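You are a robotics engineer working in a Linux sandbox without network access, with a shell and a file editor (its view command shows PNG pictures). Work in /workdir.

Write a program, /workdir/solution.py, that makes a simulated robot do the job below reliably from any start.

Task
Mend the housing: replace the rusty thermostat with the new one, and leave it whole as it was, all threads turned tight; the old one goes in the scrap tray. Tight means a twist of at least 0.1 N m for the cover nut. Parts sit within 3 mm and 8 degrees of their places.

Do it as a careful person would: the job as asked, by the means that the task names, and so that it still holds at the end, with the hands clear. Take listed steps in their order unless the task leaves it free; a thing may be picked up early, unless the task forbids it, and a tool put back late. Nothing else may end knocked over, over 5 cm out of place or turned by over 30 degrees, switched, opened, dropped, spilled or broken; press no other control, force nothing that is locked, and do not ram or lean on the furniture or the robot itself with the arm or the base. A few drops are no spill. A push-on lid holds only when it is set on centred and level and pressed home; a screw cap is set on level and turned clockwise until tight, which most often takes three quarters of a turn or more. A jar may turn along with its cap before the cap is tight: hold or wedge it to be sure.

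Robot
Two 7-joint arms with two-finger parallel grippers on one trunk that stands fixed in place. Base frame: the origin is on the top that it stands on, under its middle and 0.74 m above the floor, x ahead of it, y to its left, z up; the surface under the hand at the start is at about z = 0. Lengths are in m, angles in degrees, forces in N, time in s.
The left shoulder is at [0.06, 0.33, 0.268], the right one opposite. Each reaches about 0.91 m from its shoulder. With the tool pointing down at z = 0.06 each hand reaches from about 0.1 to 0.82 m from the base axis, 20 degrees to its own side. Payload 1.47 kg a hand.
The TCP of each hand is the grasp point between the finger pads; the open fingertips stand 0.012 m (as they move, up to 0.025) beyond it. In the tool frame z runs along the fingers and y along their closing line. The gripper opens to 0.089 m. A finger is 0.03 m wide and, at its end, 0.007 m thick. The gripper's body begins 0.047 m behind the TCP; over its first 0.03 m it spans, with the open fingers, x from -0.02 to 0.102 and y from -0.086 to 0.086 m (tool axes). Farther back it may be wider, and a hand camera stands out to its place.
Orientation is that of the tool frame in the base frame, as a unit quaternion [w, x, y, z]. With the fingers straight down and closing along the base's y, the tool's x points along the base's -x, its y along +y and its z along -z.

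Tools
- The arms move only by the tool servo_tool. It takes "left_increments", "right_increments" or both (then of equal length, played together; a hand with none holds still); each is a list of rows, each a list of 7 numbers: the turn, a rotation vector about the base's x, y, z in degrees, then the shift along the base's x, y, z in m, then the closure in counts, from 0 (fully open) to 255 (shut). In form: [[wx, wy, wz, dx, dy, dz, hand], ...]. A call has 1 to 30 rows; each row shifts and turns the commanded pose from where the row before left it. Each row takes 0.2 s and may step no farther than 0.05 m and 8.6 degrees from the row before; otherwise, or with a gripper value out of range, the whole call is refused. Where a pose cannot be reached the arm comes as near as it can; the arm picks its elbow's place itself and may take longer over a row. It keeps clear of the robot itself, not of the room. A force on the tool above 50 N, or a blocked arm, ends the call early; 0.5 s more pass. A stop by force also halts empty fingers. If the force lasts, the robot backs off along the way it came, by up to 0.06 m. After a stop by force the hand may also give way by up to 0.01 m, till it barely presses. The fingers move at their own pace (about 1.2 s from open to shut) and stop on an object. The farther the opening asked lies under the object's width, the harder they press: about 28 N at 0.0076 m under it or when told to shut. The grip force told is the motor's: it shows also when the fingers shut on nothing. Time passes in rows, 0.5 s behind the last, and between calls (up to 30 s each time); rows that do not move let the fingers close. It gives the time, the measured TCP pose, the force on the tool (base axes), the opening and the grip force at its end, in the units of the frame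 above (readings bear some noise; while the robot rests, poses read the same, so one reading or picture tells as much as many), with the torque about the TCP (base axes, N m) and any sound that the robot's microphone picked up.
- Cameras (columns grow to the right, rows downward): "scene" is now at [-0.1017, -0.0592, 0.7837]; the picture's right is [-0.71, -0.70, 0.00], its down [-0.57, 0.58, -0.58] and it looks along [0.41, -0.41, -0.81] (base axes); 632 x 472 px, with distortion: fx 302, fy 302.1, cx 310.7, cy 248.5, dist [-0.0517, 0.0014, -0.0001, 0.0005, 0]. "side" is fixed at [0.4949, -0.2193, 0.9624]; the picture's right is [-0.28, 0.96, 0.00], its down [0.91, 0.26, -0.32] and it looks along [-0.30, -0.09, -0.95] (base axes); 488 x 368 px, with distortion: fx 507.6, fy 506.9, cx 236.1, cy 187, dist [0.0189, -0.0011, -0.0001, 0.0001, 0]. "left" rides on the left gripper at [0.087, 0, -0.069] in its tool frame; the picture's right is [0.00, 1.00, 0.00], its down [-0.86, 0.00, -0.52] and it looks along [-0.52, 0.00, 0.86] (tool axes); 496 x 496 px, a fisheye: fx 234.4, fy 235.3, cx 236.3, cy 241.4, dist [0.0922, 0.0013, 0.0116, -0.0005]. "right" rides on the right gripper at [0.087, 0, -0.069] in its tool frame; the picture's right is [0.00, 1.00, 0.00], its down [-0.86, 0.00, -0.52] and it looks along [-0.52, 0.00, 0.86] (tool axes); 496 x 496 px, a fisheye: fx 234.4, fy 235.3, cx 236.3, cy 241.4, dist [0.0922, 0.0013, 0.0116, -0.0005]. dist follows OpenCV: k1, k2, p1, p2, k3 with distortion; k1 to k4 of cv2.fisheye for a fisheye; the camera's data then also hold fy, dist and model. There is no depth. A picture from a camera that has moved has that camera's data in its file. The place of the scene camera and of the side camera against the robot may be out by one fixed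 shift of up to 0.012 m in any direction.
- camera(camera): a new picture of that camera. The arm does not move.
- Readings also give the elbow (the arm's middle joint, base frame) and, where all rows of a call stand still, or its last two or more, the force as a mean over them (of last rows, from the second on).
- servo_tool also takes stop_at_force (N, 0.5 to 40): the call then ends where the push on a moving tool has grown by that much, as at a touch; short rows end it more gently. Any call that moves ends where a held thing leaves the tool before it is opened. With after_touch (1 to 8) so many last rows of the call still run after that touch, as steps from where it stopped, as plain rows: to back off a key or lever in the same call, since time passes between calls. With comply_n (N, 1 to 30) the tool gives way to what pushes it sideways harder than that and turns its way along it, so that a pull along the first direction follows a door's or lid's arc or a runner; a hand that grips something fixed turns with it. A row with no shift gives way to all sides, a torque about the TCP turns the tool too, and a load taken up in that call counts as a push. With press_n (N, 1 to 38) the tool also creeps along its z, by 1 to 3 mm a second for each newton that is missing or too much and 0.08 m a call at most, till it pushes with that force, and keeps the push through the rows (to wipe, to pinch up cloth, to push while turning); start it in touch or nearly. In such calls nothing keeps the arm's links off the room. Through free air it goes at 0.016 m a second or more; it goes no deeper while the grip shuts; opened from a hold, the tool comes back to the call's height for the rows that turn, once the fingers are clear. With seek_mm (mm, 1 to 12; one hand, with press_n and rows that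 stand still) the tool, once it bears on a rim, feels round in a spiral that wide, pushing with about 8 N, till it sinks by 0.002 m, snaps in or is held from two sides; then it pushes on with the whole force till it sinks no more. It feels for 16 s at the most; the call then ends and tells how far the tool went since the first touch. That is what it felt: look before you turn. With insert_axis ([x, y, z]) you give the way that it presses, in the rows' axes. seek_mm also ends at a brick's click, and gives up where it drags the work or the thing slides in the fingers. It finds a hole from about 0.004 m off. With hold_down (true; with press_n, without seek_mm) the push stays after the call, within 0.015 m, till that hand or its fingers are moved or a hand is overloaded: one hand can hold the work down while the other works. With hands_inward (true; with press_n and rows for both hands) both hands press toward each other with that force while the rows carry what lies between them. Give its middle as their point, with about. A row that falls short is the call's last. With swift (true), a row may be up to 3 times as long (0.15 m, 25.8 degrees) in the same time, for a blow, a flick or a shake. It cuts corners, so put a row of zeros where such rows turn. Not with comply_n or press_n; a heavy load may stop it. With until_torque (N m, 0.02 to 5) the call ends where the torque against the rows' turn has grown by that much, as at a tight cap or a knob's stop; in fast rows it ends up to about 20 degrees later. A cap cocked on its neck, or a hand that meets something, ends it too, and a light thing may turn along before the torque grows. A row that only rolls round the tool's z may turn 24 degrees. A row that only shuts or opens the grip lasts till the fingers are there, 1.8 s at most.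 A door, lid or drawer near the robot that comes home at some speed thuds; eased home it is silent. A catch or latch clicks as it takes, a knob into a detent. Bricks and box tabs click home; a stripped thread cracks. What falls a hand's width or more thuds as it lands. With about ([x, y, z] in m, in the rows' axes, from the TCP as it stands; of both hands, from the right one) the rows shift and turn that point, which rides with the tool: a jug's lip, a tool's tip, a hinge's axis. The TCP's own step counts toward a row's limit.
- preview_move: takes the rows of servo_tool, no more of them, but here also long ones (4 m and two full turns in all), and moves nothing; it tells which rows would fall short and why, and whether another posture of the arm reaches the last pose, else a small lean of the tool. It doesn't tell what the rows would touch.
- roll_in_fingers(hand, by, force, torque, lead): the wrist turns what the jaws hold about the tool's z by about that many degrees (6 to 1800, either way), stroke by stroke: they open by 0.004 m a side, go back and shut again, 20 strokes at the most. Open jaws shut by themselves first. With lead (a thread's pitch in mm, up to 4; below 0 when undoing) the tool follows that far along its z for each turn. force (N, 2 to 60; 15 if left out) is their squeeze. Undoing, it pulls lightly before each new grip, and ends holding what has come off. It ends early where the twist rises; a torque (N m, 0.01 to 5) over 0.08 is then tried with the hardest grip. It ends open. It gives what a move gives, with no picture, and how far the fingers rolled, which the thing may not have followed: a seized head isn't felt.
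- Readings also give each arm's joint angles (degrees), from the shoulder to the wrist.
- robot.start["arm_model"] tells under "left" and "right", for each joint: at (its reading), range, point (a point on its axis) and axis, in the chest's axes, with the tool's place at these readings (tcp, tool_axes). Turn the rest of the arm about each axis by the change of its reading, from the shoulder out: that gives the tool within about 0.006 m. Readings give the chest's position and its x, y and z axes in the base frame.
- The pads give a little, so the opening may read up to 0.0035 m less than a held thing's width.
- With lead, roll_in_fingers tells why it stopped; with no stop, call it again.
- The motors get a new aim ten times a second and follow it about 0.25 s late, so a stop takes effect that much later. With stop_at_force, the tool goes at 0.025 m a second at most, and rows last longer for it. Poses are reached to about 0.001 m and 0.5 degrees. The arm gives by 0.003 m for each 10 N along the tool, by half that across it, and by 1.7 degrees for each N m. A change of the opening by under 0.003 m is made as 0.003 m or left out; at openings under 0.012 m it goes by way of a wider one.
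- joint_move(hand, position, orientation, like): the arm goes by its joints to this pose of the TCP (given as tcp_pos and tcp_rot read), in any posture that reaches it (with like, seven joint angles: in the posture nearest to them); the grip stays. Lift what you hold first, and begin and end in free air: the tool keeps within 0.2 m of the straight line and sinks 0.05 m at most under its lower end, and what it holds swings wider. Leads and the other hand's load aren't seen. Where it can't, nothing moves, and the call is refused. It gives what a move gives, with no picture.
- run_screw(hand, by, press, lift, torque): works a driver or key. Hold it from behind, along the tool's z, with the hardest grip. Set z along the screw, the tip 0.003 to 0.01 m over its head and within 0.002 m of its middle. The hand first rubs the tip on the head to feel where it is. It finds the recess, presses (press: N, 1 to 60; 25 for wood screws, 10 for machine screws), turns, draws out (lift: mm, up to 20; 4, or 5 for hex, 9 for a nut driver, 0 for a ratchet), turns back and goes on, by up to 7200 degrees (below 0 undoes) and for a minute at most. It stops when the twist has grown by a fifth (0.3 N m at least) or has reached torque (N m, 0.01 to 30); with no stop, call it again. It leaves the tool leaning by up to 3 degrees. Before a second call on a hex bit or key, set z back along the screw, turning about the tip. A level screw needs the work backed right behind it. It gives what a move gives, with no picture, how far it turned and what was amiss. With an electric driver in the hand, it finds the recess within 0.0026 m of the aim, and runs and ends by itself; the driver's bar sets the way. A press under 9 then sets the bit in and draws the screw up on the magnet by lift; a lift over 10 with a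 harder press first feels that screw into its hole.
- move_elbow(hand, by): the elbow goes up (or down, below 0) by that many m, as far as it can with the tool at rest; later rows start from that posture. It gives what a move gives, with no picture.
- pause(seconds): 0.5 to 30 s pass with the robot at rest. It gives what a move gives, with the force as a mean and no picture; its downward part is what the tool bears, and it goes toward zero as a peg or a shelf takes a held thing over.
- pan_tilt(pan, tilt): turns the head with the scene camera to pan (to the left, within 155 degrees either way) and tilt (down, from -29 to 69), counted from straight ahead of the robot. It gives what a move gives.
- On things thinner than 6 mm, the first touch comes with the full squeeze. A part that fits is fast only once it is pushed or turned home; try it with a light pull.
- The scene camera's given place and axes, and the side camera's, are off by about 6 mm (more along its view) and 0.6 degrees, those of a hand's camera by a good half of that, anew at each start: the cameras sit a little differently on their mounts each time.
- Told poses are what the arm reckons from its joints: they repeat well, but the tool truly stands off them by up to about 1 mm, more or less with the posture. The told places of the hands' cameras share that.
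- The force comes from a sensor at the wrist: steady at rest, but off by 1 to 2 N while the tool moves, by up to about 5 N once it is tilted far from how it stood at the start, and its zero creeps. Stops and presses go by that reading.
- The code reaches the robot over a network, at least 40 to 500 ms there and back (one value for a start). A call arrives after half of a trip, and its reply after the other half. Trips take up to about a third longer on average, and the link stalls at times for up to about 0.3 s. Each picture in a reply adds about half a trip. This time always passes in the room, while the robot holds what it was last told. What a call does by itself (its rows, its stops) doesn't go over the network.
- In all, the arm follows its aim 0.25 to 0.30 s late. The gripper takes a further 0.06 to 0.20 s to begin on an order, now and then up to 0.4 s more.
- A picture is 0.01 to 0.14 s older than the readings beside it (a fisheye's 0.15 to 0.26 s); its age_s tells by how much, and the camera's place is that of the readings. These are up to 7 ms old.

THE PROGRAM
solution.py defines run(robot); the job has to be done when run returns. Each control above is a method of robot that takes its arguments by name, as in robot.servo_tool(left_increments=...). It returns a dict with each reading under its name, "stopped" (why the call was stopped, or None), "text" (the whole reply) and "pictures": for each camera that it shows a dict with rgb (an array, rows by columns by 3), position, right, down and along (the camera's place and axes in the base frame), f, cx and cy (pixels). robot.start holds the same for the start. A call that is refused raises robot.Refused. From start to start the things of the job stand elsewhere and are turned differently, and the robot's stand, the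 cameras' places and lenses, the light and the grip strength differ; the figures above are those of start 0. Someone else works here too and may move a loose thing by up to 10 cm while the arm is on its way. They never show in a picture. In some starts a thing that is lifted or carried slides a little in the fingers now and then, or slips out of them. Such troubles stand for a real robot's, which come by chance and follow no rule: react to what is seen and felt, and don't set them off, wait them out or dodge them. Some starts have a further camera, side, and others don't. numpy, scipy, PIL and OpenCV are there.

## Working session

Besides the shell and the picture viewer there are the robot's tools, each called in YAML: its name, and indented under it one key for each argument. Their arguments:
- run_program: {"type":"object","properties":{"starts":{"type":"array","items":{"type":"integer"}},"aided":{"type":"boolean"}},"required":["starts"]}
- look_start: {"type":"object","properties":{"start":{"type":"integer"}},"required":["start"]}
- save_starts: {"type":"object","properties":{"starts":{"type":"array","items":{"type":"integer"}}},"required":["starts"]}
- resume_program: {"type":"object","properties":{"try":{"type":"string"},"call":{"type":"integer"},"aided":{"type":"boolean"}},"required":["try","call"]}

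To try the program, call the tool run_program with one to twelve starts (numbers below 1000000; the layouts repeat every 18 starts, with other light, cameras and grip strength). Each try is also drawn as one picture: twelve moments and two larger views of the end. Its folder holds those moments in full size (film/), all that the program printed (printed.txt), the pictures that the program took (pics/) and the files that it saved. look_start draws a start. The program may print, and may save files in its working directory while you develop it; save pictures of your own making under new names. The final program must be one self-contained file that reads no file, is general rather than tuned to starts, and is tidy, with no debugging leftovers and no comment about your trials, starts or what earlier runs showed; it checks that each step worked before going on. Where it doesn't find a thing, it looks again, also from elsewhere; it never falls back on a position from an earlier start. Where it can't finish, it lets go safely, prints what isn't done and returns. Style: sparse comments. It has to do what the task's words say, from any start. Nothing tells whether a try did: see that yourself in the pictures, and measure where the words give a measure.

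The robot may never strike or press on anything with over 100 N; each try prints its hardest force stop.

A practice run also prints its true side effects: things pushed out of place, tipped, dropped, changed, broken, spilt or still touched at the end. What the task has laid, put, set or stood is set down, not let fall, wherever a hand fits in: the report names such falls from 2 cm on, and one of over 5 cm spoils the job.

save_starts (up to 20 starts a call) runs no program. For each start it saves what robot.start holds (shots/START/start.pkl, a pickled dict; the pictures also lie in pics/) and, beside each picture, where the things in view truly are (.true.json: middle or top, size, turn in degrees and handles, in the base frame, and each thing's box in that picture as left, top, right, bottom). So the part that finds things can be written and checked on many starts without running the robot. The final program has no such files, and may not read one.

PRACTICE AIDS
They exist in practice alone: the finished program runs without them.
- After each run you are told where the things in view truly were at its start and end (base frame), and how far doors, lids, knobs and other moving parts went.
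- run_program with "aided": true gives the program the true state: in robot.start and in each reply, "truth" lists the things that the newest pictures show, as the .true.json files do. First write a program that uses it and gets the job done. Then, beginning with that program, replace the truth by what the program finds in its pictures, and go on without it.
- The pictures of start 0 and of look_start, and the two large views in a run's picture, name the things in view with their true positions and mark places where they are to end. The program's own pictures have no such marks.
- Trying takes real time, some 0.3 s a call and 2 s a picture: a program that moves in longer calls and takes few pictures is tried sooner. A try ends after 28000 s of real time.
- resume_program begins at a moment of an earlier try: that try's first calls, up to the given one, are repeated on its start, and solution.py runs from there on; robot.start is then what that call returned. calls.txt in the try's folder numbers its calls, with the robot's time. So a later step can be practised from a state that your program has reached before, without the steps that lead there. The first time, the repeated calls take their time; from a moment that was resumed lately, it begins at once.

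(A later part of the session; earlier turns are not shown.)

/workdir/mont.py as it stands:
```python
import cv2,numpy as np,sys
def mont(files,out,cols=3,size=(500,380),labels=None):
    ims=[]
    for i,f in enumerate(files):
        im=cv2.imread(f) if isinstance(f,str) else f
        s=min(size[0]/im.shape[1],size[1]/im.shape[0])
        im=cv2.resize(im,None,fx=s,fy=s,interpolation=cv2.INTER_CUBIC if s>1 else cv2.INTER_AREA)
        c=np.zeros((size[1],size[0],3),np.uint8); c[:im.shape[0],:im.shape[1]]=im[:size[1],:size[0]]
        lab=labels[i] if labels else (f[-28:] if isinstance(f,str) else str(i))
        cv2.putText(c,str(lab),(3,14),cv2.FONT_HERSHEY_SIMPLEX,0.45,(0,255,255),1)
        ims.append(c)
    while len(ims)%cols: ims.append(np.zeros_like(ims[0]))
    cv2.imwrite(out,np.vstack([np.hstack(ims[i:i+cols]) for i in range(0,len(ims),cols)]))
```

View /workdir/tmp/a.png

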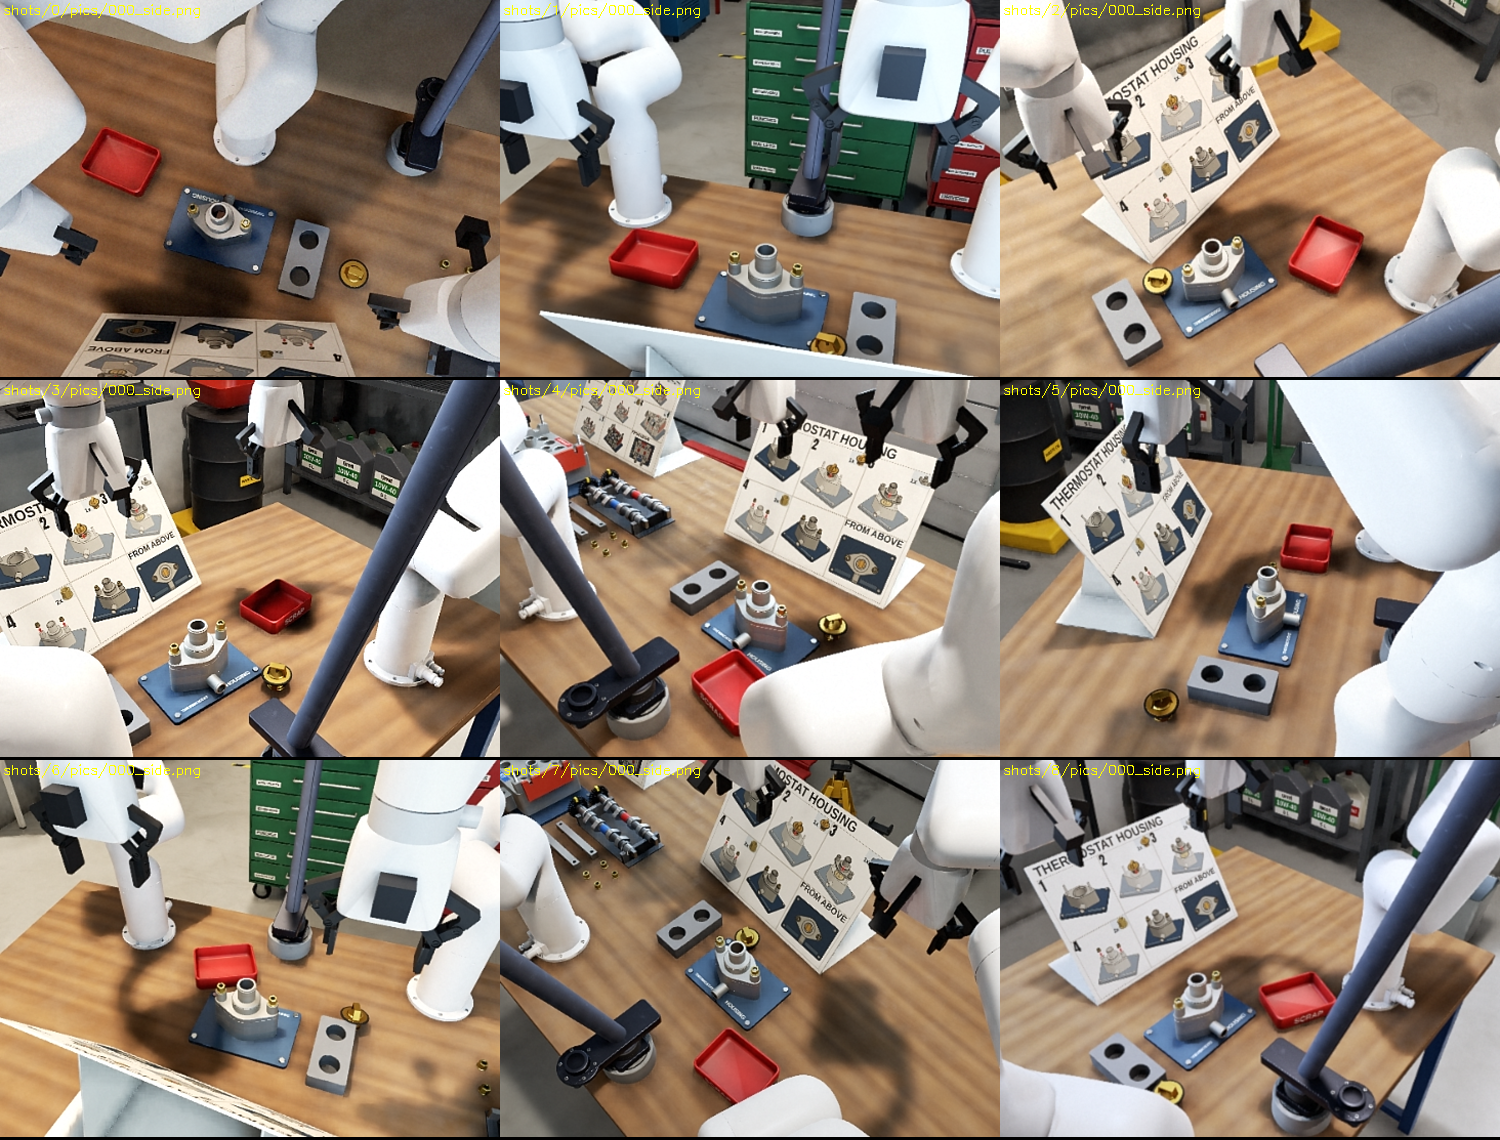

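View /workdir/tmp/b.png

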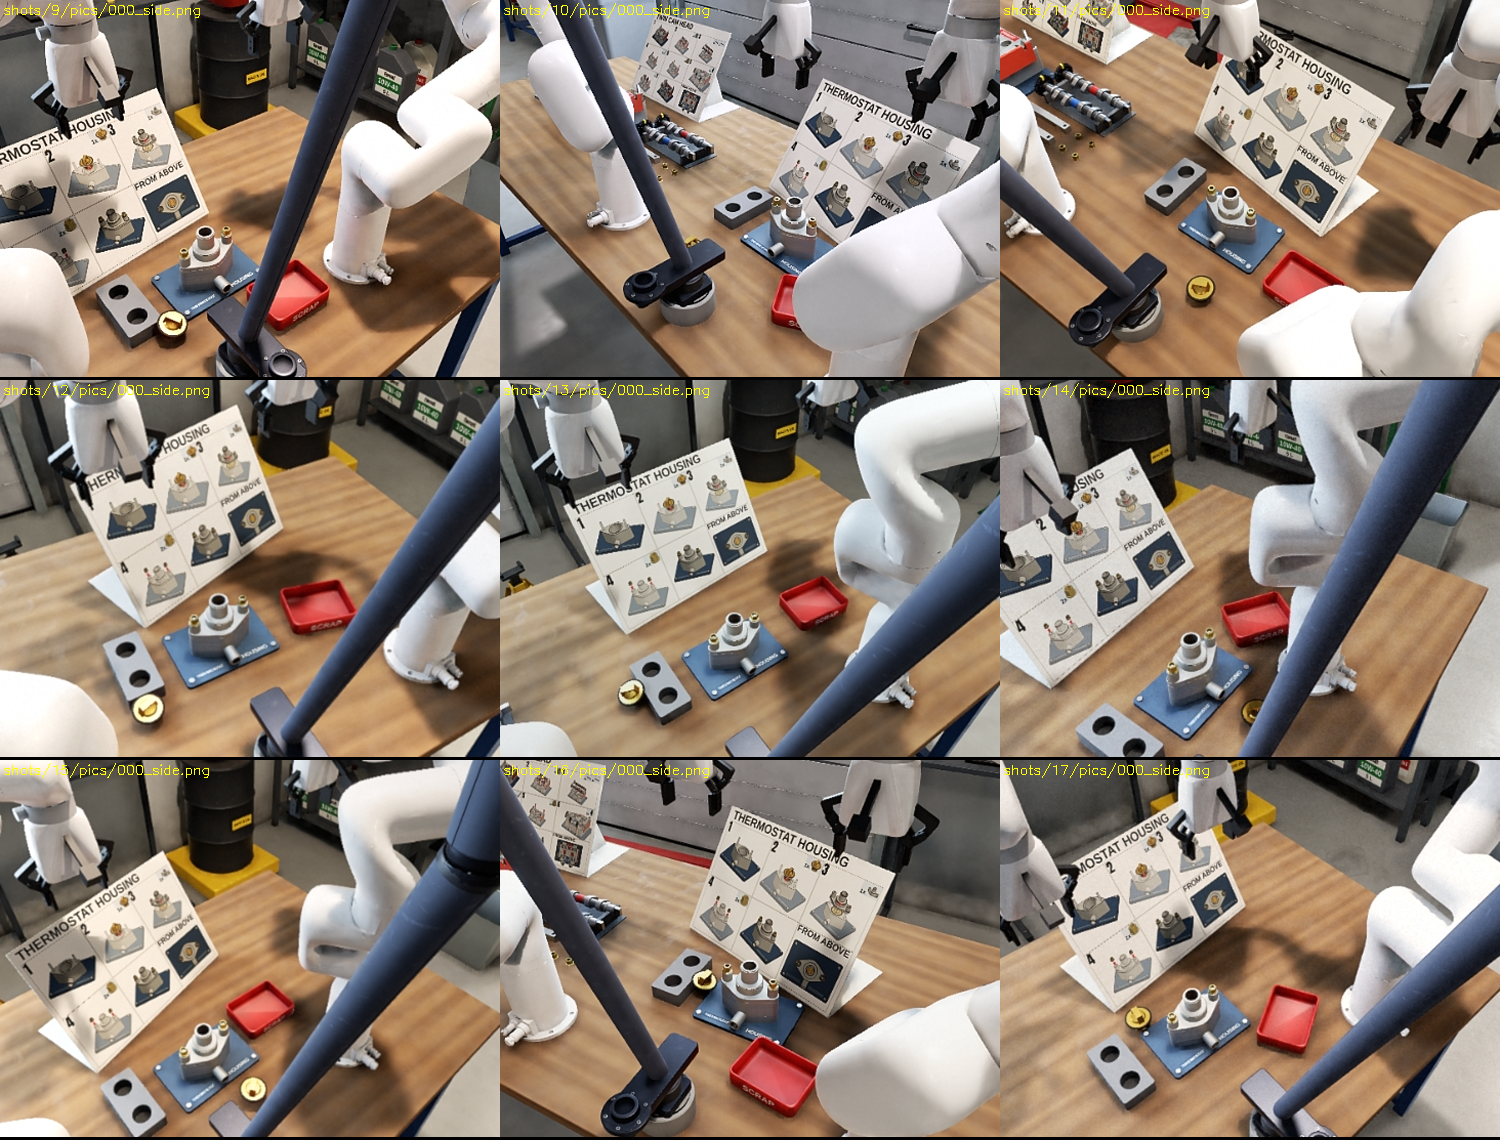

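View /workdir/tmp/c.png

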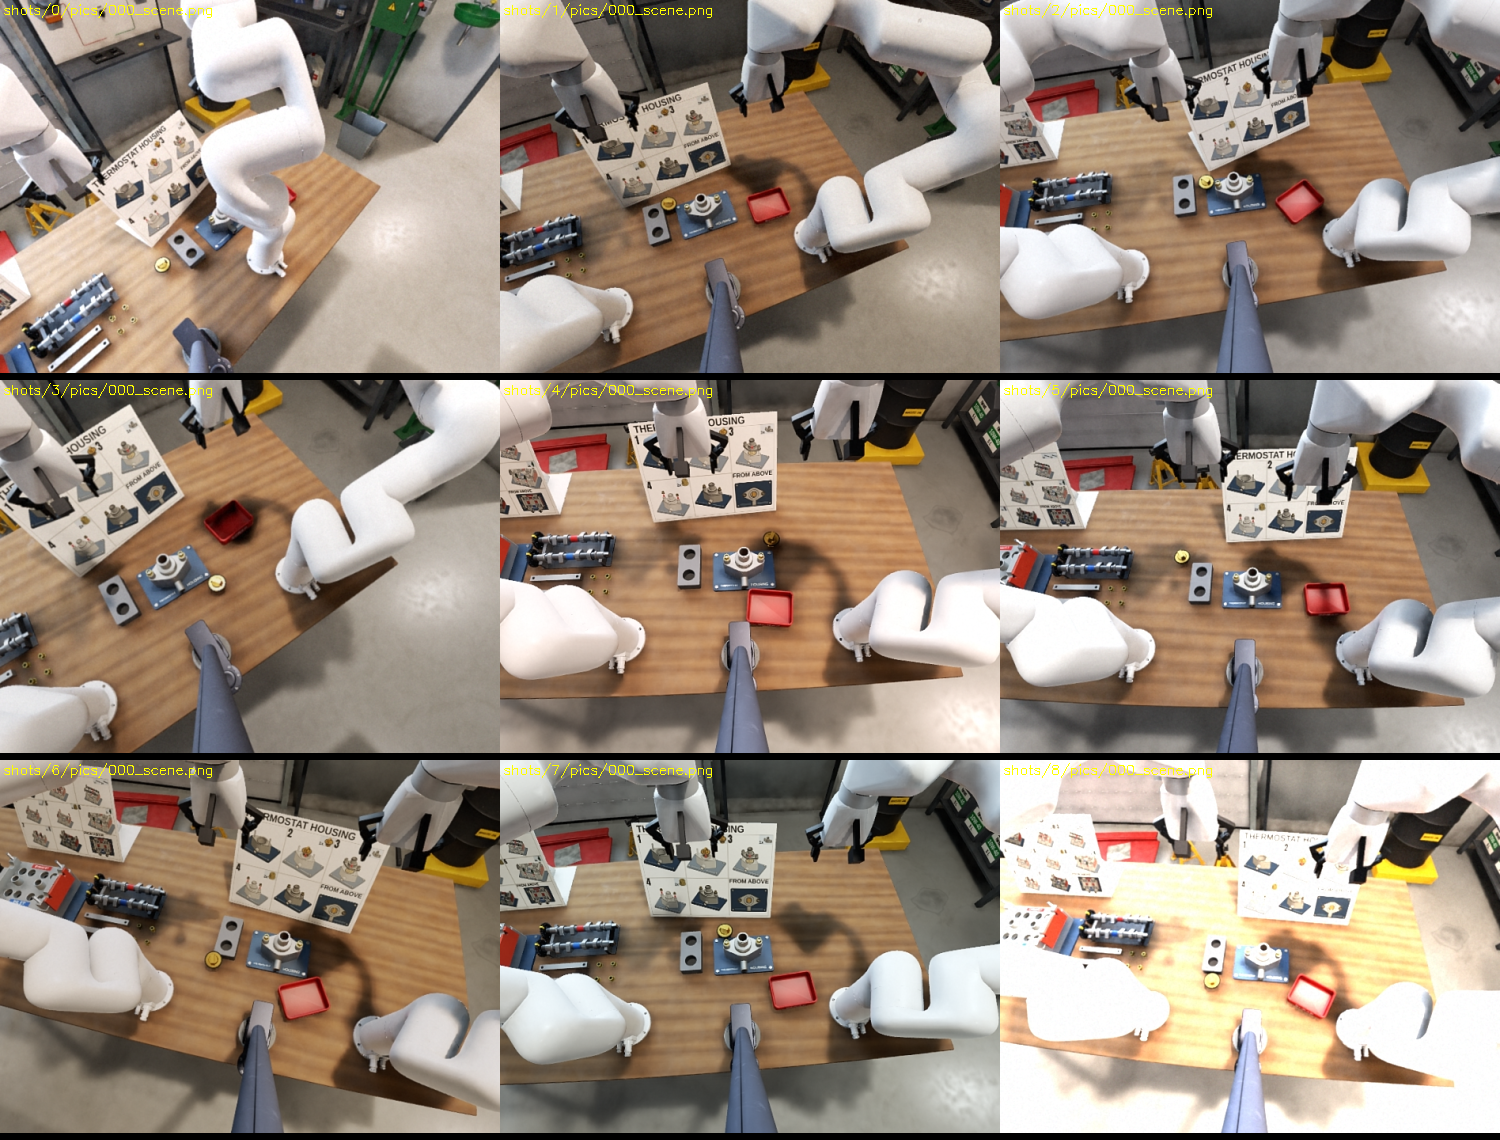

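View /workdir/tmp/d.png

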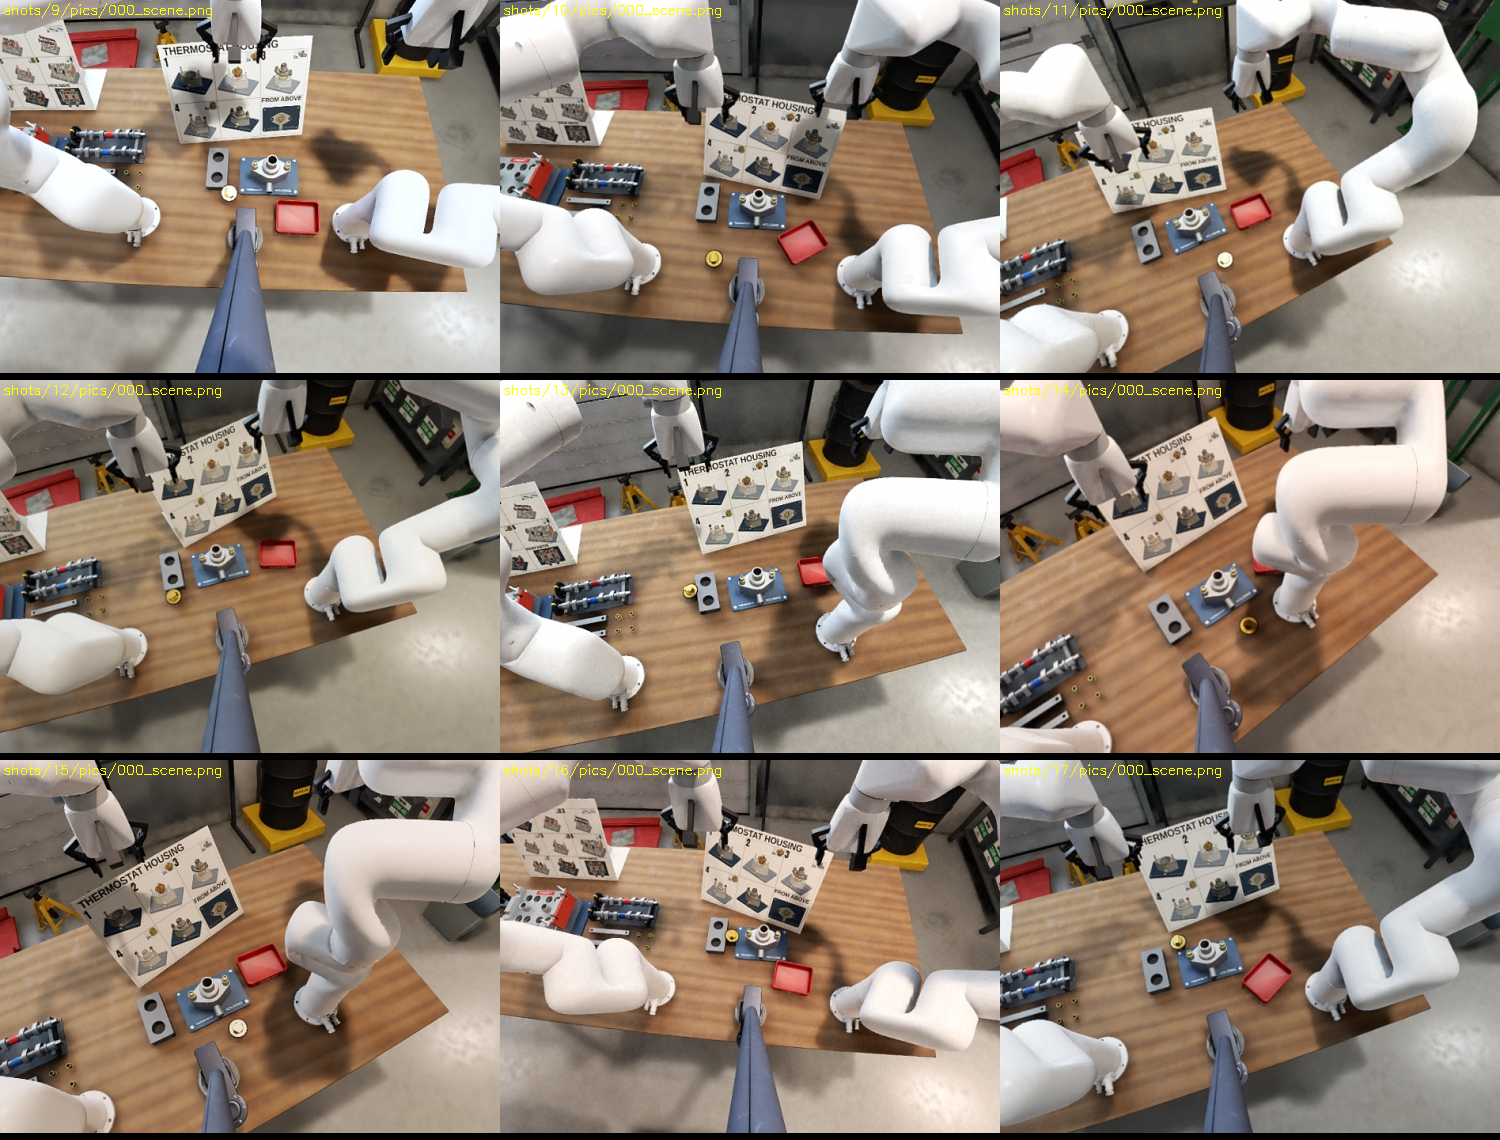

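```bash
cd /workdir; cat > lib0.py <<'E'
import numpy as np, cv2, pickle
from scipy.spatial.transform import Rotation as Rot

DOWN = Rot.from_matrix([[-1,0,0],[0,1,0],[0,0,-1]])
def down(yaw): return Rot.from_euler('z',yaw,degrees=True)*DOWN
def q2r(q): return Rot.from_quat([q[1],q[2],q[3],q[0]])
def r2q(r):
    q=r.as_quat(); return [float(q[3]),float(q[0]),float(q[1]),float(q[2])]
class H:
    def __init__(s,robot,side):
        s.robot=robot; s.side=side; s.r=robot.start; s.g=0
    @property
    def p(s): return np.array(s.r[s.side+'_tcp_pos'])
    @property
    def R(s): return q2r(s.r[s.side+'_tcp_rot'])
    def rows(s,rows,**k):
        s.r=s.robot.servo_tool(**{s.side+'_increments':[[float(x) for x in r] for r in rows]},**k)
        return s.r
    def show(s,tag=''):
        r=s.r;h=s.side
        e=(s.R*DOWN.inv()).as_euler('ZYX',degrees=True)
        print(tag,'t',r['time'],r[h+'_tcp_pos'],np.round(e,1),'F',r[h+'_ft_force'],'T',r[h+'_wrist_torque'],'w',r[h+'_grip_width'],r[h+'_finger_force'],'j',r[h+'_joint angles'],'STOP' if r['stopped'] else '',r['stopped'] or '')
    def go(s,p=None,R=None,g=None,v=0.04,w=8,**k):
        p=s.p if p is None else np.array(p,float); R=s.R if R is None else R
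        if g is not None: s.g=g
        d=p-s.p; rv=(R*s.R.inv()).as_rotvec(degrees=True)
        n=int(max(1,np.ceil(np.linalg.norm(d)/v),np.ceil(np.linalg.norm(rv)/w)))
        rows=[[*(rv/n),*(d/n),s.g]]*n
        for i in range(0,n,30): s.rows(rows[i:i+30],**k)
        s.show('go')
        return s.r
    def pic(s,name,cam=None):
        cam=cam or s.side
        r=s.robot.camera(camera=cam)
        P=r['pictures'][cam]
        pickle.dump(dict(P,tcp=s.p,rot=s.r[s.side+'_tcp_rot'],truth=r.get('truth')),open(name+'.pkl','wb'))
        return r
E
cat lib0.py > solution.py; cat >> solution.py <<'E'
def run(robot):
    print([x for x in dir(robot) if not x.startswith('_')])
    R=H(robot,'right'); L=H(robot,'left')
    print(robot.start.get('truth'))
    L.go([0.3,0.35,0.38])
    print(L.r['text']); print(L.r.keys(), L.r['pictures'].keys())
    R.r=L.r
    R.go([0.3,-0.2,0.33])
    R.go([0.33,-0.02,0.30]); r=R.pic('a0'); print(r['text'], r.keys())
    R.go([0.33,0.04,0.24],Rot.from_euler('y',-25,degrees=True)*DOWN); R.pic('leaf')
    R.go([0.3,-0.02,0.2],DOWN); R.pic('a1')
    R.go([0.26,-0.02,0.16],DOWN); R.pic('a2')
    R.go([0.26,-0.068,0.15],DOWN); R.pic('a3')
    R.go([0.26,-0.068,0.15],down(90)); R.pic('a4')
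    R.go([0.26,-0.068,0.125],down(90)); R.pic('a5'); R.pic('a5s','side')
    R.go([0.26,-0.068,0.2],down(90))
    R.go([0.329,0.091,0.2],down(0))
    R.go([0.329,0.091,0.1],down(0)); R.pic('a6')
    R.go([0.329,0.091,0.07],down(0)); R.pic('a7')
    R.go([0.329,0.091,0.2],down(0))
E
```

```text
(no output)
```

run_program:
  starts: [1]
  aided: true

```text
start 1: the program ran to its end; ended at 24 s after 24 calls; force stops 0; side effects: none; picture: runs/002_start1/film.png
truly, at the start (base frame, m): new thermostat middle [0.329, 0.091, 0.025], turned 167.0 degrees; outlet cover middle [0.26, -0.02, 0.093], turned -90.0 degrees; cover nut middle [0.26, 0.028, 0.099], turned -90.0 degrees; cover nut middle [0.26, -0.068, 0.099], turned -90.0 degrees; rusty thermostat middle [0.26, -0.02, 0.057], turned -90.0 degrees; stat scrap top [0.209, -0.229, 0.004], turned -92.0 degrees; thermostat housing leaflet middle [0.497, 0.053, 0.133], turned -84.0 degrees; scrap tray middle [0.209, -0.229, 0.018], turned -92.0 degrees
truly, at the end (base frame, m): new thermostat middle [0.329, 0.091, 0.025], turned 167.0 degrees; outlet cover middle [0.26, -0.02, 0.093], turned -90.0 degrees; cover nut middle [0.26, 0.028, 0.099], turned -90.0 degrees; cover nut middle [0.26, -0.068, 0.099], turned -90.0 degrees; rusty thermostat middle [0.26, -0.02, 0.057], turned -90.0 degrees; stat scrap top [0.209, -0.229, 0.004], turned -92.0 degrees; thermostat housing leaflet middle [0.497, 0.053, 0.133], turned -84.0 degrees; flange nut middle [0.257, 0.401, 0.007], turned -90.0 degrees; flange nut middle [0.207, 0.401, 0.007], turned -90.0 degrees; flange nut middle [0.257, 0.447, 0.007], turned -90.0 degrees; scrap tray middle [0.209, -0.229, 0.018], turned -92.0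 degrees; blue banded camshaft middle [0.319, 0.52, 0.033], turned -90.0 degrees; flange nut middle [0.207, 0.447, 0.007], turned -90.0 degrees; red banded camshaft middle [0.383, 0.52, 0.033], turned -90.0 degrees; bearing bridge middle [0.257, 0.563, 0.009], turned 0.0 degrees; bearing bridge middle [0.207, 0.563, 0.009], turned 0.0 degrees
t_wrist_torque', 'left_grip_width', 'left_finger_force', 'left_joint angles', 'left_elbow', 'right_tcp_pos', 'right_tcp_rot', 'right_ft_force', 'right_wrist_torque', 'right_grip_width', 'right_finger_force', 'right_joint angles', 'right_elbow', "left joints allow a turn about the tool's z of", 'chest position', 'chest axes', 'head pan, tilt', 'truth', 'pictures']) dict_keys([])
go t 4.2 [0.3001, -0.2004, 0.3302] [ 0.   0.  -0.1] F [0.3, 0.1, -0.2] T [-0.02, 0.05, 0.01] w 0.0887 0.0 j [73.1, -48.5, -27.9, 133.6, -20.6, 91.4, -126.8]  
go t 5.8 [0.3302, -0.0199, 0.3002] [ 0.   0.  -0.3] F [0.2, -0.1, 0.1] T [0.02, 0.03, -0.01] w 0.0887 0.1 j [85.1, -15.5, -31.9, 118.4, -8.5, 75.3, -123.6]  
taken dict_keys(['stopped', 'text', 'taken', 'truth', 'pictures'])
go t 7.5 [0.3298, 0.0405, 0.2392] [  0.1 -24.8   0.1] F [0.8, -0.2, -0.8] T [0.06, 0.05, 0.02] w 0.0887 0.1 j [83.4, -11.0, -19.7, 130.7, -33.0, 52.7, -97.7]  
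go t 9.2 [0.2998, -0.0202, 0.201] [-0.1 -0.3 -0.1] F [0.4, 0.1, -0.2] T [0.0, 0.07, 0.0] w 0.0887 0.1 j [86.7, -15.6, -32.4, 135.3, -10.1, 58.3, -119.4]  
go t 10.4 [0.2603, -0.0201, 0.1596] [-0.1  0.1  0.1] F [0.2, 0.2, 0.2] T [-0.01, 0.04, 0.01] w 0.0887 0.1 j [87.3, -16.2, -29.6, 143.6, -10.0, 51.1, -114.8]  
go t 11.6 [0.2597, -0.0684, 0.1498] [-0.1  0.2  0.3] F [0.0, -0.1, -0.4] T [0.0, 0.02, 0.0] w 0.0887 0.1 j [82.4, -24.5, -29.8, 151.5, -14.9, 50.9, -115.5]  
go t 14.8 [0.2605, -0.0685, 0.1498] [90.4 -0.3 -0.2] F [0.1, 0.3, -0.2] T [-0.03, 0.01, 0.0] w 0.0887 0.1 j [125.5, -56.3, -65.8, 147.6, -52.6, 73.2, -175.5]  
go t 15.8 [0.2597, -0.0682, 0.1246] [89.7  0.2 -0.1] F [0.2, 0.2, 0.1] T [-0.02, 0.04, 0.0] w 0.0887 0.1 j [126.7, -54.3, -70.2, 149.1, -55.0, 69.3, -174.1]  
go t 17.2 [0.2599, -0.0674, 0.2006] [90.3 -0.1 -0.1] F [0.6, 0.2, -0.4] T [-0.01, 0.09, 0.01] w 0.0887 0.0 j [126.7, -59.1, -58.8, 142.3, -47.9, 82.2, -175.4]  
go t 20.2 [0.3299, 0.0911, 0.2001] [-0.3  0.1 -0. ] F [0.3, 0.0, -0.1] T [0.0, 0.04, 0.0] w 0.0887 0.1 j [166.8, -30.6, -98.3, 111.1, -32.8, 67.8, -98.8]  
go t 21.5 [0.3289, 0.0914, 0.0996] [0.  0.1 0.1] F [0.1, 0.1, 0.2] T [-0.01, 0.02, 0.0] w 0.0887 0.0 j [174.7, -37.9, -110.2, 117.3, -43.5, 56.5, -92.7]  
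go t 22.6 [0.3284, 0.0913, 0.0706] [0.  0.1 0.1] F [0.1, -0.1, 0.0] T [0.03, 0.03, 0.01] w 0.0887 0.0 j [175.3, -43.8, -111.0, 117.7, -50.8, 56.2, -88.4]  
go t 24.3 [0.3293, 0.0899, 0.1998] [ 0.  -0.3 -0.1] F [0.3, 0.0, -0.1] T [0.0, 0.04, 0.0] w 0.0887 0.1 j [165.5, -36.2, -94.1, 111.0, -39.0, 70.8, -94.8]
```

```bash
cd /workdir; ls runs/002_start1 runs/002_start1/*/; head -c 5000 runs/002_start1/printed.txt | grep -v "^\[{" | cut -c1-400; cat runs/002_start1/calls.txt | head -5 | cut -c1-300
```

```text
runs/002_start1:
a0.pkl
a1.pkl
a2.pkl
a3.pkl
a4.pkl
a5.pkl
a5s.pkl
a6.pkl
a7.pkl
calls.txt
film
film.png
leaf.pkl
pics
printed.txt
solution.py

runs/002_start1/film/:
00_0s.png
01_0s.png
02_6s.png
03_6s.png
04_12s.png
05_12s.png
06_17s.png
07_17s.png
08_23s.png
09_23s.png
10_24s.png
11_24s.png

runs/002_start1/pics/:
000_left.json
000_left.png
000_right.json
000_right.png
000_scene.json
000_scene.png
000_side.json
000_side.png
005_right.json
005_right.png
007_right.json
007_right.png
009_right.json
009_right.png
011_right.json
011_right.png
014_right.json
014_right.png
016_right.json
016_right.png
018_right.json
018_right.png
019_side.json
019_side.png
024_right.json
024_right.png
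027_right.json
027_right.png
['Refused', 'start']
go t 2.8 [0.3003, 0.3501, 0.3799] [0.1 0.  0. ] F [0.2, 0.2, -0.3] T [-0.04, 0.04, 0.0] w 0.0887 0.2 j [40.7, -51.6, -23.4, 127.3, -18.4, 101.2, -158.0]  
time: 2.8
left_tcp_pos: [0.3003, 0.3501, 0.3799]
left_tcp_rot: [0.0, -0.001, 1.0, 0.0]
left_ft_force: [0.2, 0.2, -0.3]
left_wrist_torque: [-0.04, 0.04, 0.0]
left_grip_width: 0.0887
left_finger_force: 0.2
left_joint angles: [40.7, -51.6, -23.4, 127.3, -18.4, 101.2, -158.0]
left_elbow: [-0.0779, 0.4762, 0.4881]
right_tcp_pos: [0.3873, -0.2535, 0.2945]
right_tcp_rot: [-0.001, 0.0, 1.0, -0.001]
right_ft_force: [0.1, 0.1, -0.2]
right_wrist_torque: [-0.01, 0.01, 0.0]
right_grip_width: 0.0887
right_finger_force: 0.1
right_joint angles: [74.0, -43.5, -44.2, 130.5, -28.9, 84.7, -138.2]
right_elbow: [0.047, -0.5079, 0.507]
left joints allow a turn about the tool's z of: [90.0, -360.0]
chest position: [0.0001, 0.0, 0.268]
chest axes: [[1.0, 0.0, 0.0], [0.0, 1.0, 0.0], [0.0, 0.0, 1.0]]
head pan, tilt: [-20.3, 62.7]
dict_keys(['stopped', 'text', 'time', 'left_tcp_pos', 'left_tcp_rot', 'left_ft_force', 'left_wrist_torque', 'left_grip_width', 'left_finger_force', 'left_joint angles', 'left_elbow', 'right_tcp_pos', 'right_tcp_rot', 'right_ft_force', 'right_wrist_torque', 'right_grip_width', 'right_finger_force', 'right_joint angles', 'right_elbow', "left joints allow a turn about the tool's z of", 'chest positio
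go t 4.2 [0.3001, -0.2004, 0.3302] [ 0.   0.  -0.1] F [0.3, 0.1, -0.2] T [-0.02, 0.05, 0.01] w 0.0887 0.0 j [73.1, -48.5, -27.9, 133.6, -20.6, 91.4, -126.8]  
go t 5.8 [0.3302, -0.0199, 0.3002] [ 0.   0.  -0.3] F [0.2, -0.1, 0.1] T [0.02, 0.03, -0.01] w 0.0887 0.1 j [85.1, -15.5, -31.9, 118.4, -8.5, 75.3, -123.6]  
taken dict_keys(['stopped', 'text', 'taken', 'truth', 'pictures'])
go t 7.5 [0.3298, 0.0405, 0.2392] [  0.1 -24.8   0.1] F [0.8, -0.2, -0.8] T [0.06, 0.05, 0.02] w 0.0887 0.1 j [83.4, -11.0, -19.7, 130.7, -33.0, 52.7, -97.7]  
go t 9.2 [0.2998, -0.0202, 0.201] [-0.1 -0.3 -0.1] F [0.4, 0.1, -0.2] T [0.0, 0.07, 0.0] w 0.0887 0.1 j [86.7, -15.6, -32.4, 135.3, -10.1, 58.3, -119.4]  
go t 10.4 [0.2603, -0.0201, 0.1596] [-0.1  0.1  0.1] F [0.2, 0.2, 0.2] T [-0.01, 0.04, 0.01] w 0.0887 0.1 j [87.3, -16.2, -29.6, 143.6, -10.0, 51.1, -114.8]  
go t 11.6 [0.2597, -0.0684, 0.1498] [-0.1  0.2  0.3] F [0.0, -0.1, -0.4] T [0.0, 0.02, 0.0] w 0.0887 0.1 j [82.4, -24.5, -29.8, 151.5, -14.9, 50.9, -115.5]  
go t 14.8 [0.2605, -0.0685, 0.1498] [90.4 -0.3 -0.2] F [0.1, 0.3, -0.2] T [-0.03, 0.01, 0.0] w 0.0887 0.1 j [125.5, -56.3, -65.8, 147.6, -52.6, 73.2, -175.5]  
go t 15.8 [0.2597, -0.0682, 0.1246] [89.7  0.2 -0.1] F [0.2, 0.2, 0.1] T [-0.02, 0.04, 0.0] w 0.0887 0.1 j [126.7, -54.3, -70.2, 149.1, -55.0, 69.3, -174.1]  
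go t 17.2 [0.2599, -0.0674, 0.2006] [90.3 -0.1 -0.1] F [0.6, 0.2, -0.4] T [-0.01, 0.09, 0.01] w 0.0887 0.0 j [126.7, -59.1, -58.8, 142.3, -47.9, 82.2, -175.4]  
go t 20.2 [0.3299, 0.0911, 0.2001] [-0.3  0.1 -0. ] F [0.3, 0.0, -0.1] T [0.0, 0.04, 0.0] w 0.0887 0.1 j [166.8, -30.6, -98.3, 111.1, -32.8, 67.8, -98.8]  
go t 21.5 [0.3289, 0.0914, 0.0996] [0.  0.1 0.1] F [0.1, 0.1, 0.2] T [-0.01, 0.02, 0.0] w 0.0887 0.0 j [174.7, -37.9, -110.2, 117.3, -43.5, 56.5, -92.7]  
go t 22.6 [0.3284, 0.0913, 0.0706] [0.  0.1 0.1] F [0.1, -0.1, 0.0] T [0.03, 0.03, 0.01] w 0.0887 0.0 j [175.3, -43.8, -111.0, 117.7, -50.8, 56.2, -88.4]  
go t 24.3 [0.3293, 0.0899, 0.1998] [ 0.  -0.3 -0.1] F [0.3, 0.0, -0.1] T [0.0, 0.04, 0.0] w 0.0887 0.1 j [165.5, -36.2, -94.1, 111.0, -39.0, 70.8, -94.8]  
1 2.8 s servo_tool
2 4.2 s servo_tool
3 5.8 s servo_tool
4 5.9 s camera
5 7.5 s servo_tool
```

```bash
cd /workdir; python3 -c "
from mont import *
import glob
f=sorted(glob.glob('runs/002_start1/pics/0*.png'))[4:]
ims=[cv2.imread(x)[::-1,::-1] if 'right' in x else cv2.imread(x) for x in f]
mont([ims[i] for i in (0,2,3,4,5,6,7,8,9)],'tmp/a.png',size=(496,496))
cv2.imwrite('tmp/b.png',cv2.resize(ims[1],None,fx=2.4,fy=2.4,interpolation=cv2.INTER_CUBIC))
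"
```

```text
(no output)
```

View /workdir/tmp/a.png

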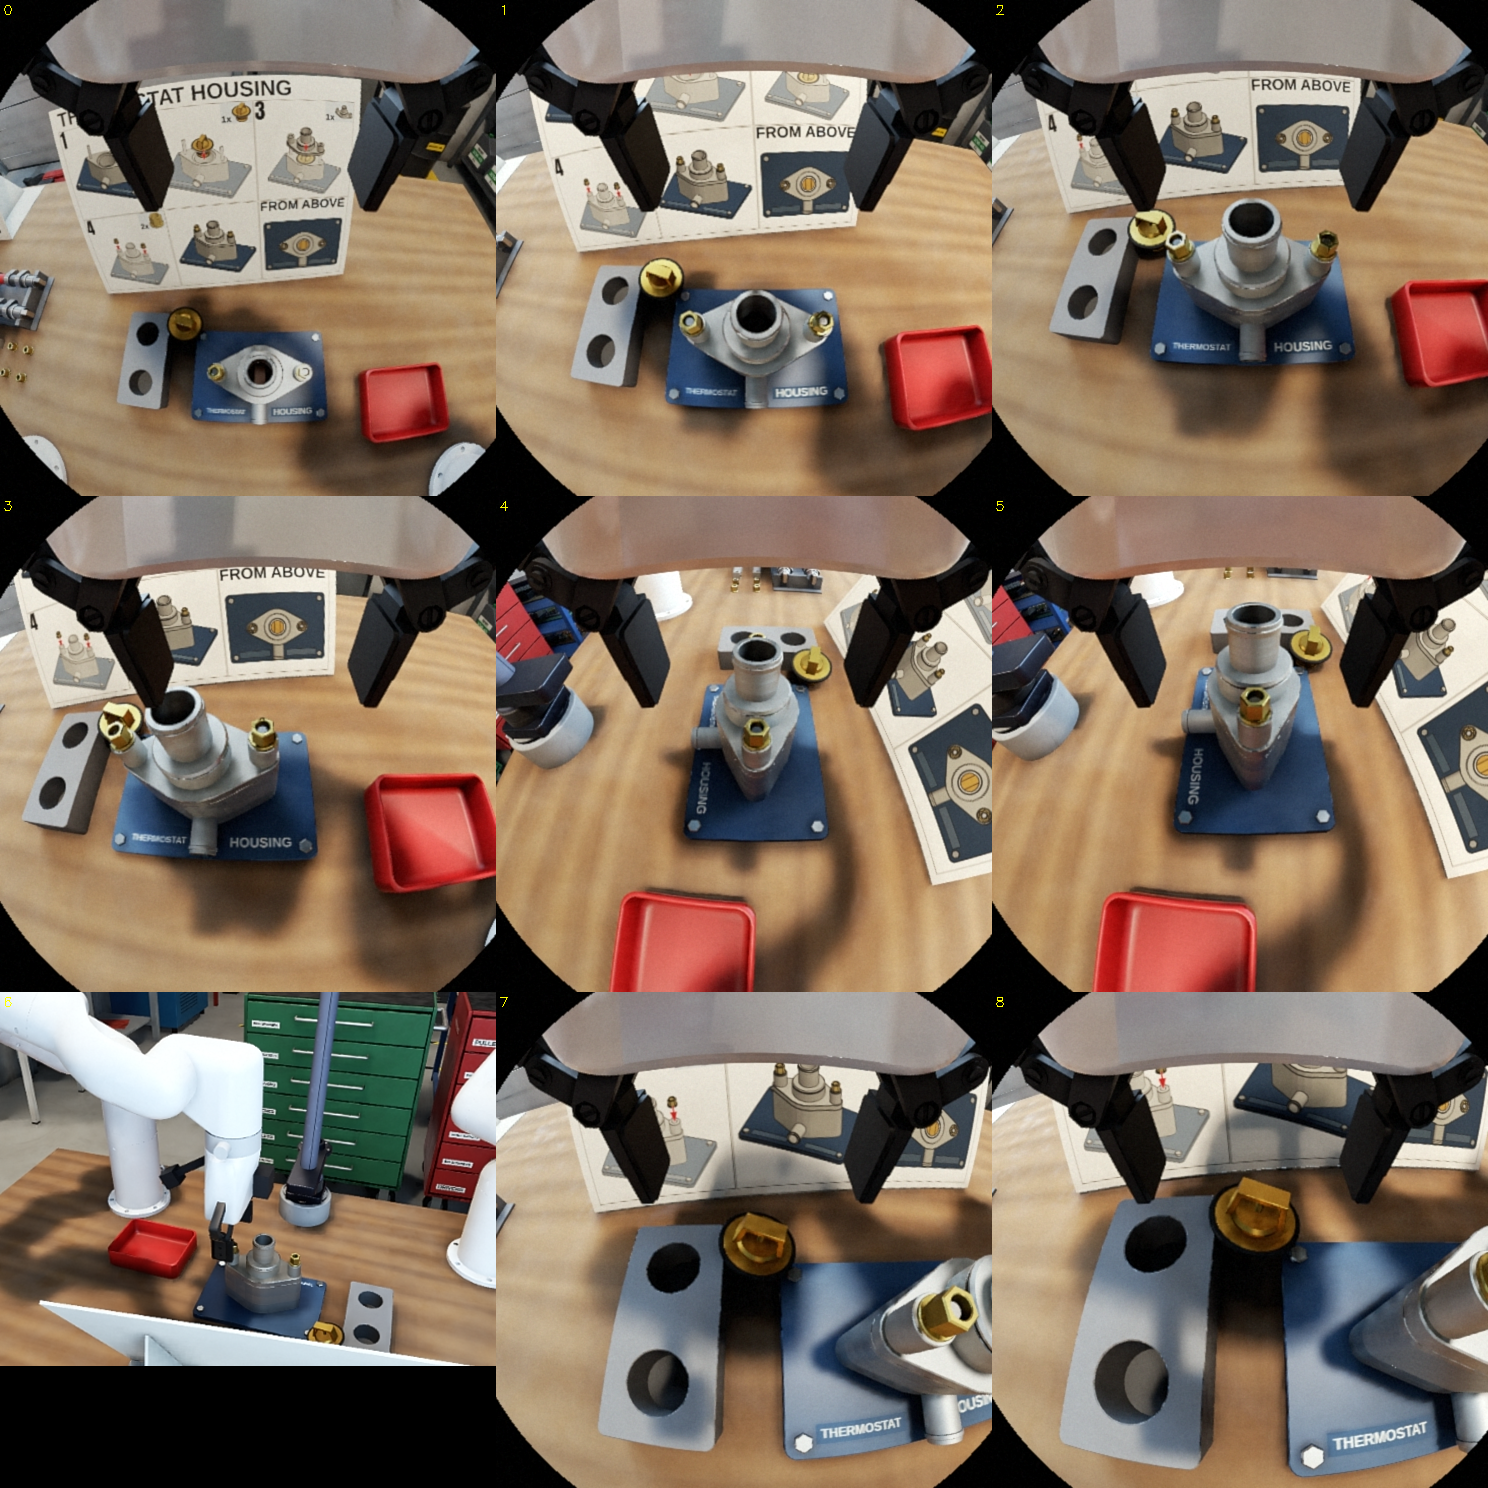

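View /workdir/tmp/b.png

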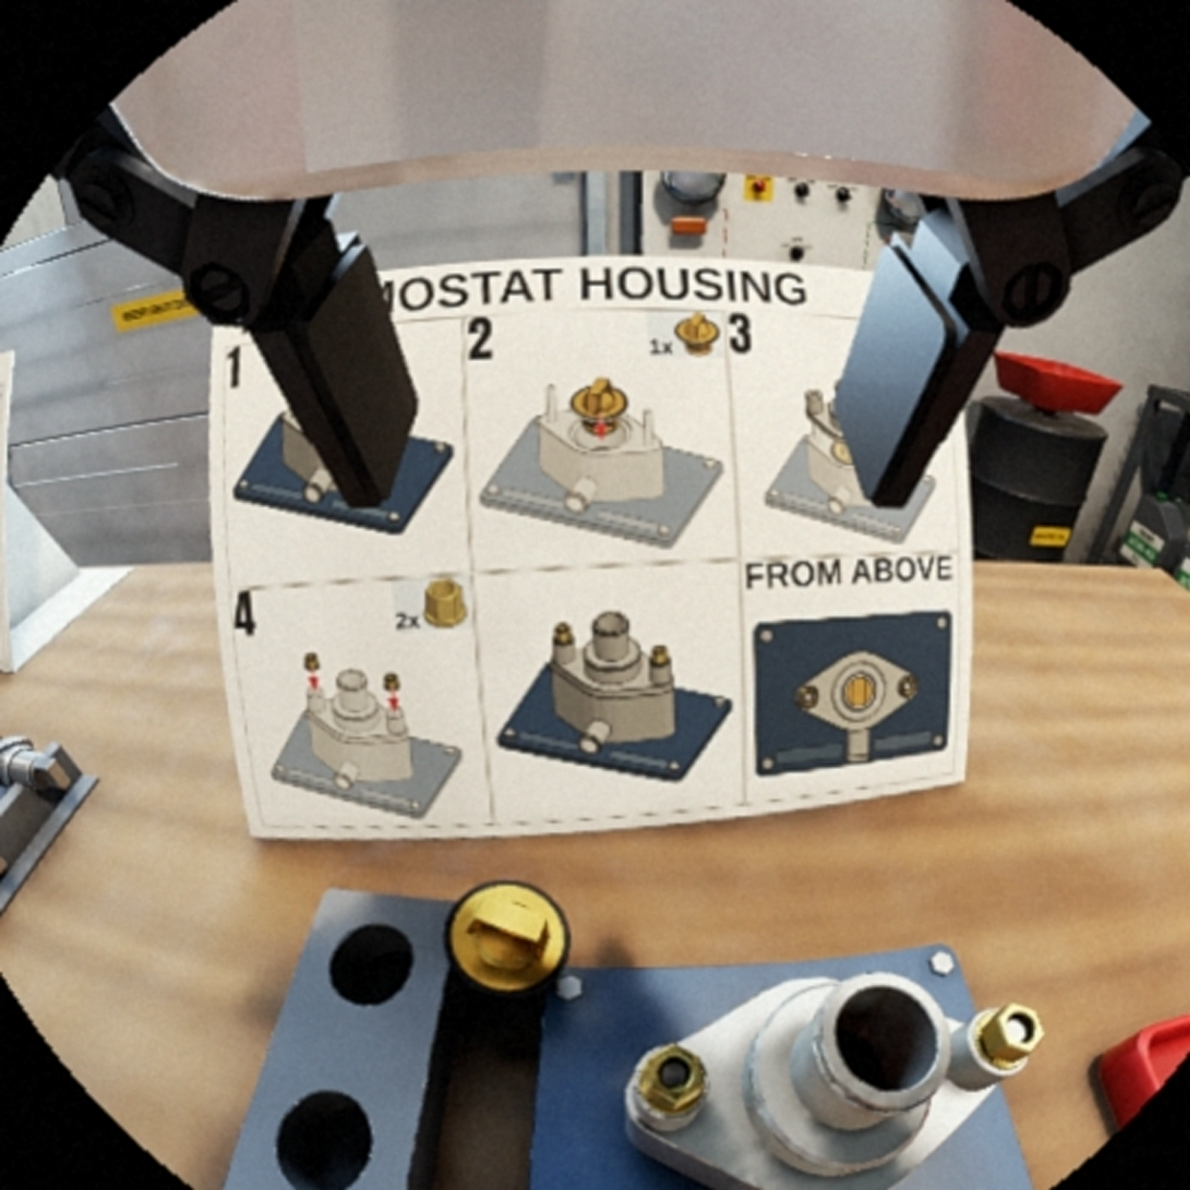

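```bash
cd /workdir; cat lib0.py > solution.py; cat >> solution.py <<'E'
def tr(r,names=('cover nut',)):
    for t in r.get('truth') or []:
        if t['name'] in names: print('   T',t['name'],t['centre'],t['yaw'],t['tilt'],t['foot_top_z'])
def extra(r):
    for l in r['text'].split('\n'):
        if not l.startswith(('time','left_','right_','chest','head')): print('   >',l)
def run(robot):
    R=H(robot,'right'); L=H(robot,'left')
    L.go([0.3,0.35,0.38])
    R.r=L.r
    R.go([0.3,-0.2,0.33])
    R.go([0.26,-0.068,0.2],down(-90))
    for g in (50,100,150,170,190,200,210,220,230,240,255,170):
        R.rows([[0]*6+[g]]); R.show(str(g))
    R.go([0.26,-0.068,0.14],down(-90))
    R.go([0.26,-0.068,0.1205],down(-90),stop_at_force=5); tr(R.pic('b0'))
    R.rows([[0]*6+[255]]); R.show('grip'); tr(R.pic('b1'))
    R.rows([[0]*6+[170]]); R.show('open')
    for i in range(6):
        R.r=robot.roll_in_fingers(hand='right',by=-360,force=30,lead=-1.25)
        R.show('roll'); extra(R.r); tr(R.pic('c%d'%i))
        if R.r['right_finger_force']>5: break
    print(R.r.keys())
E
```

```text
(no output)
```

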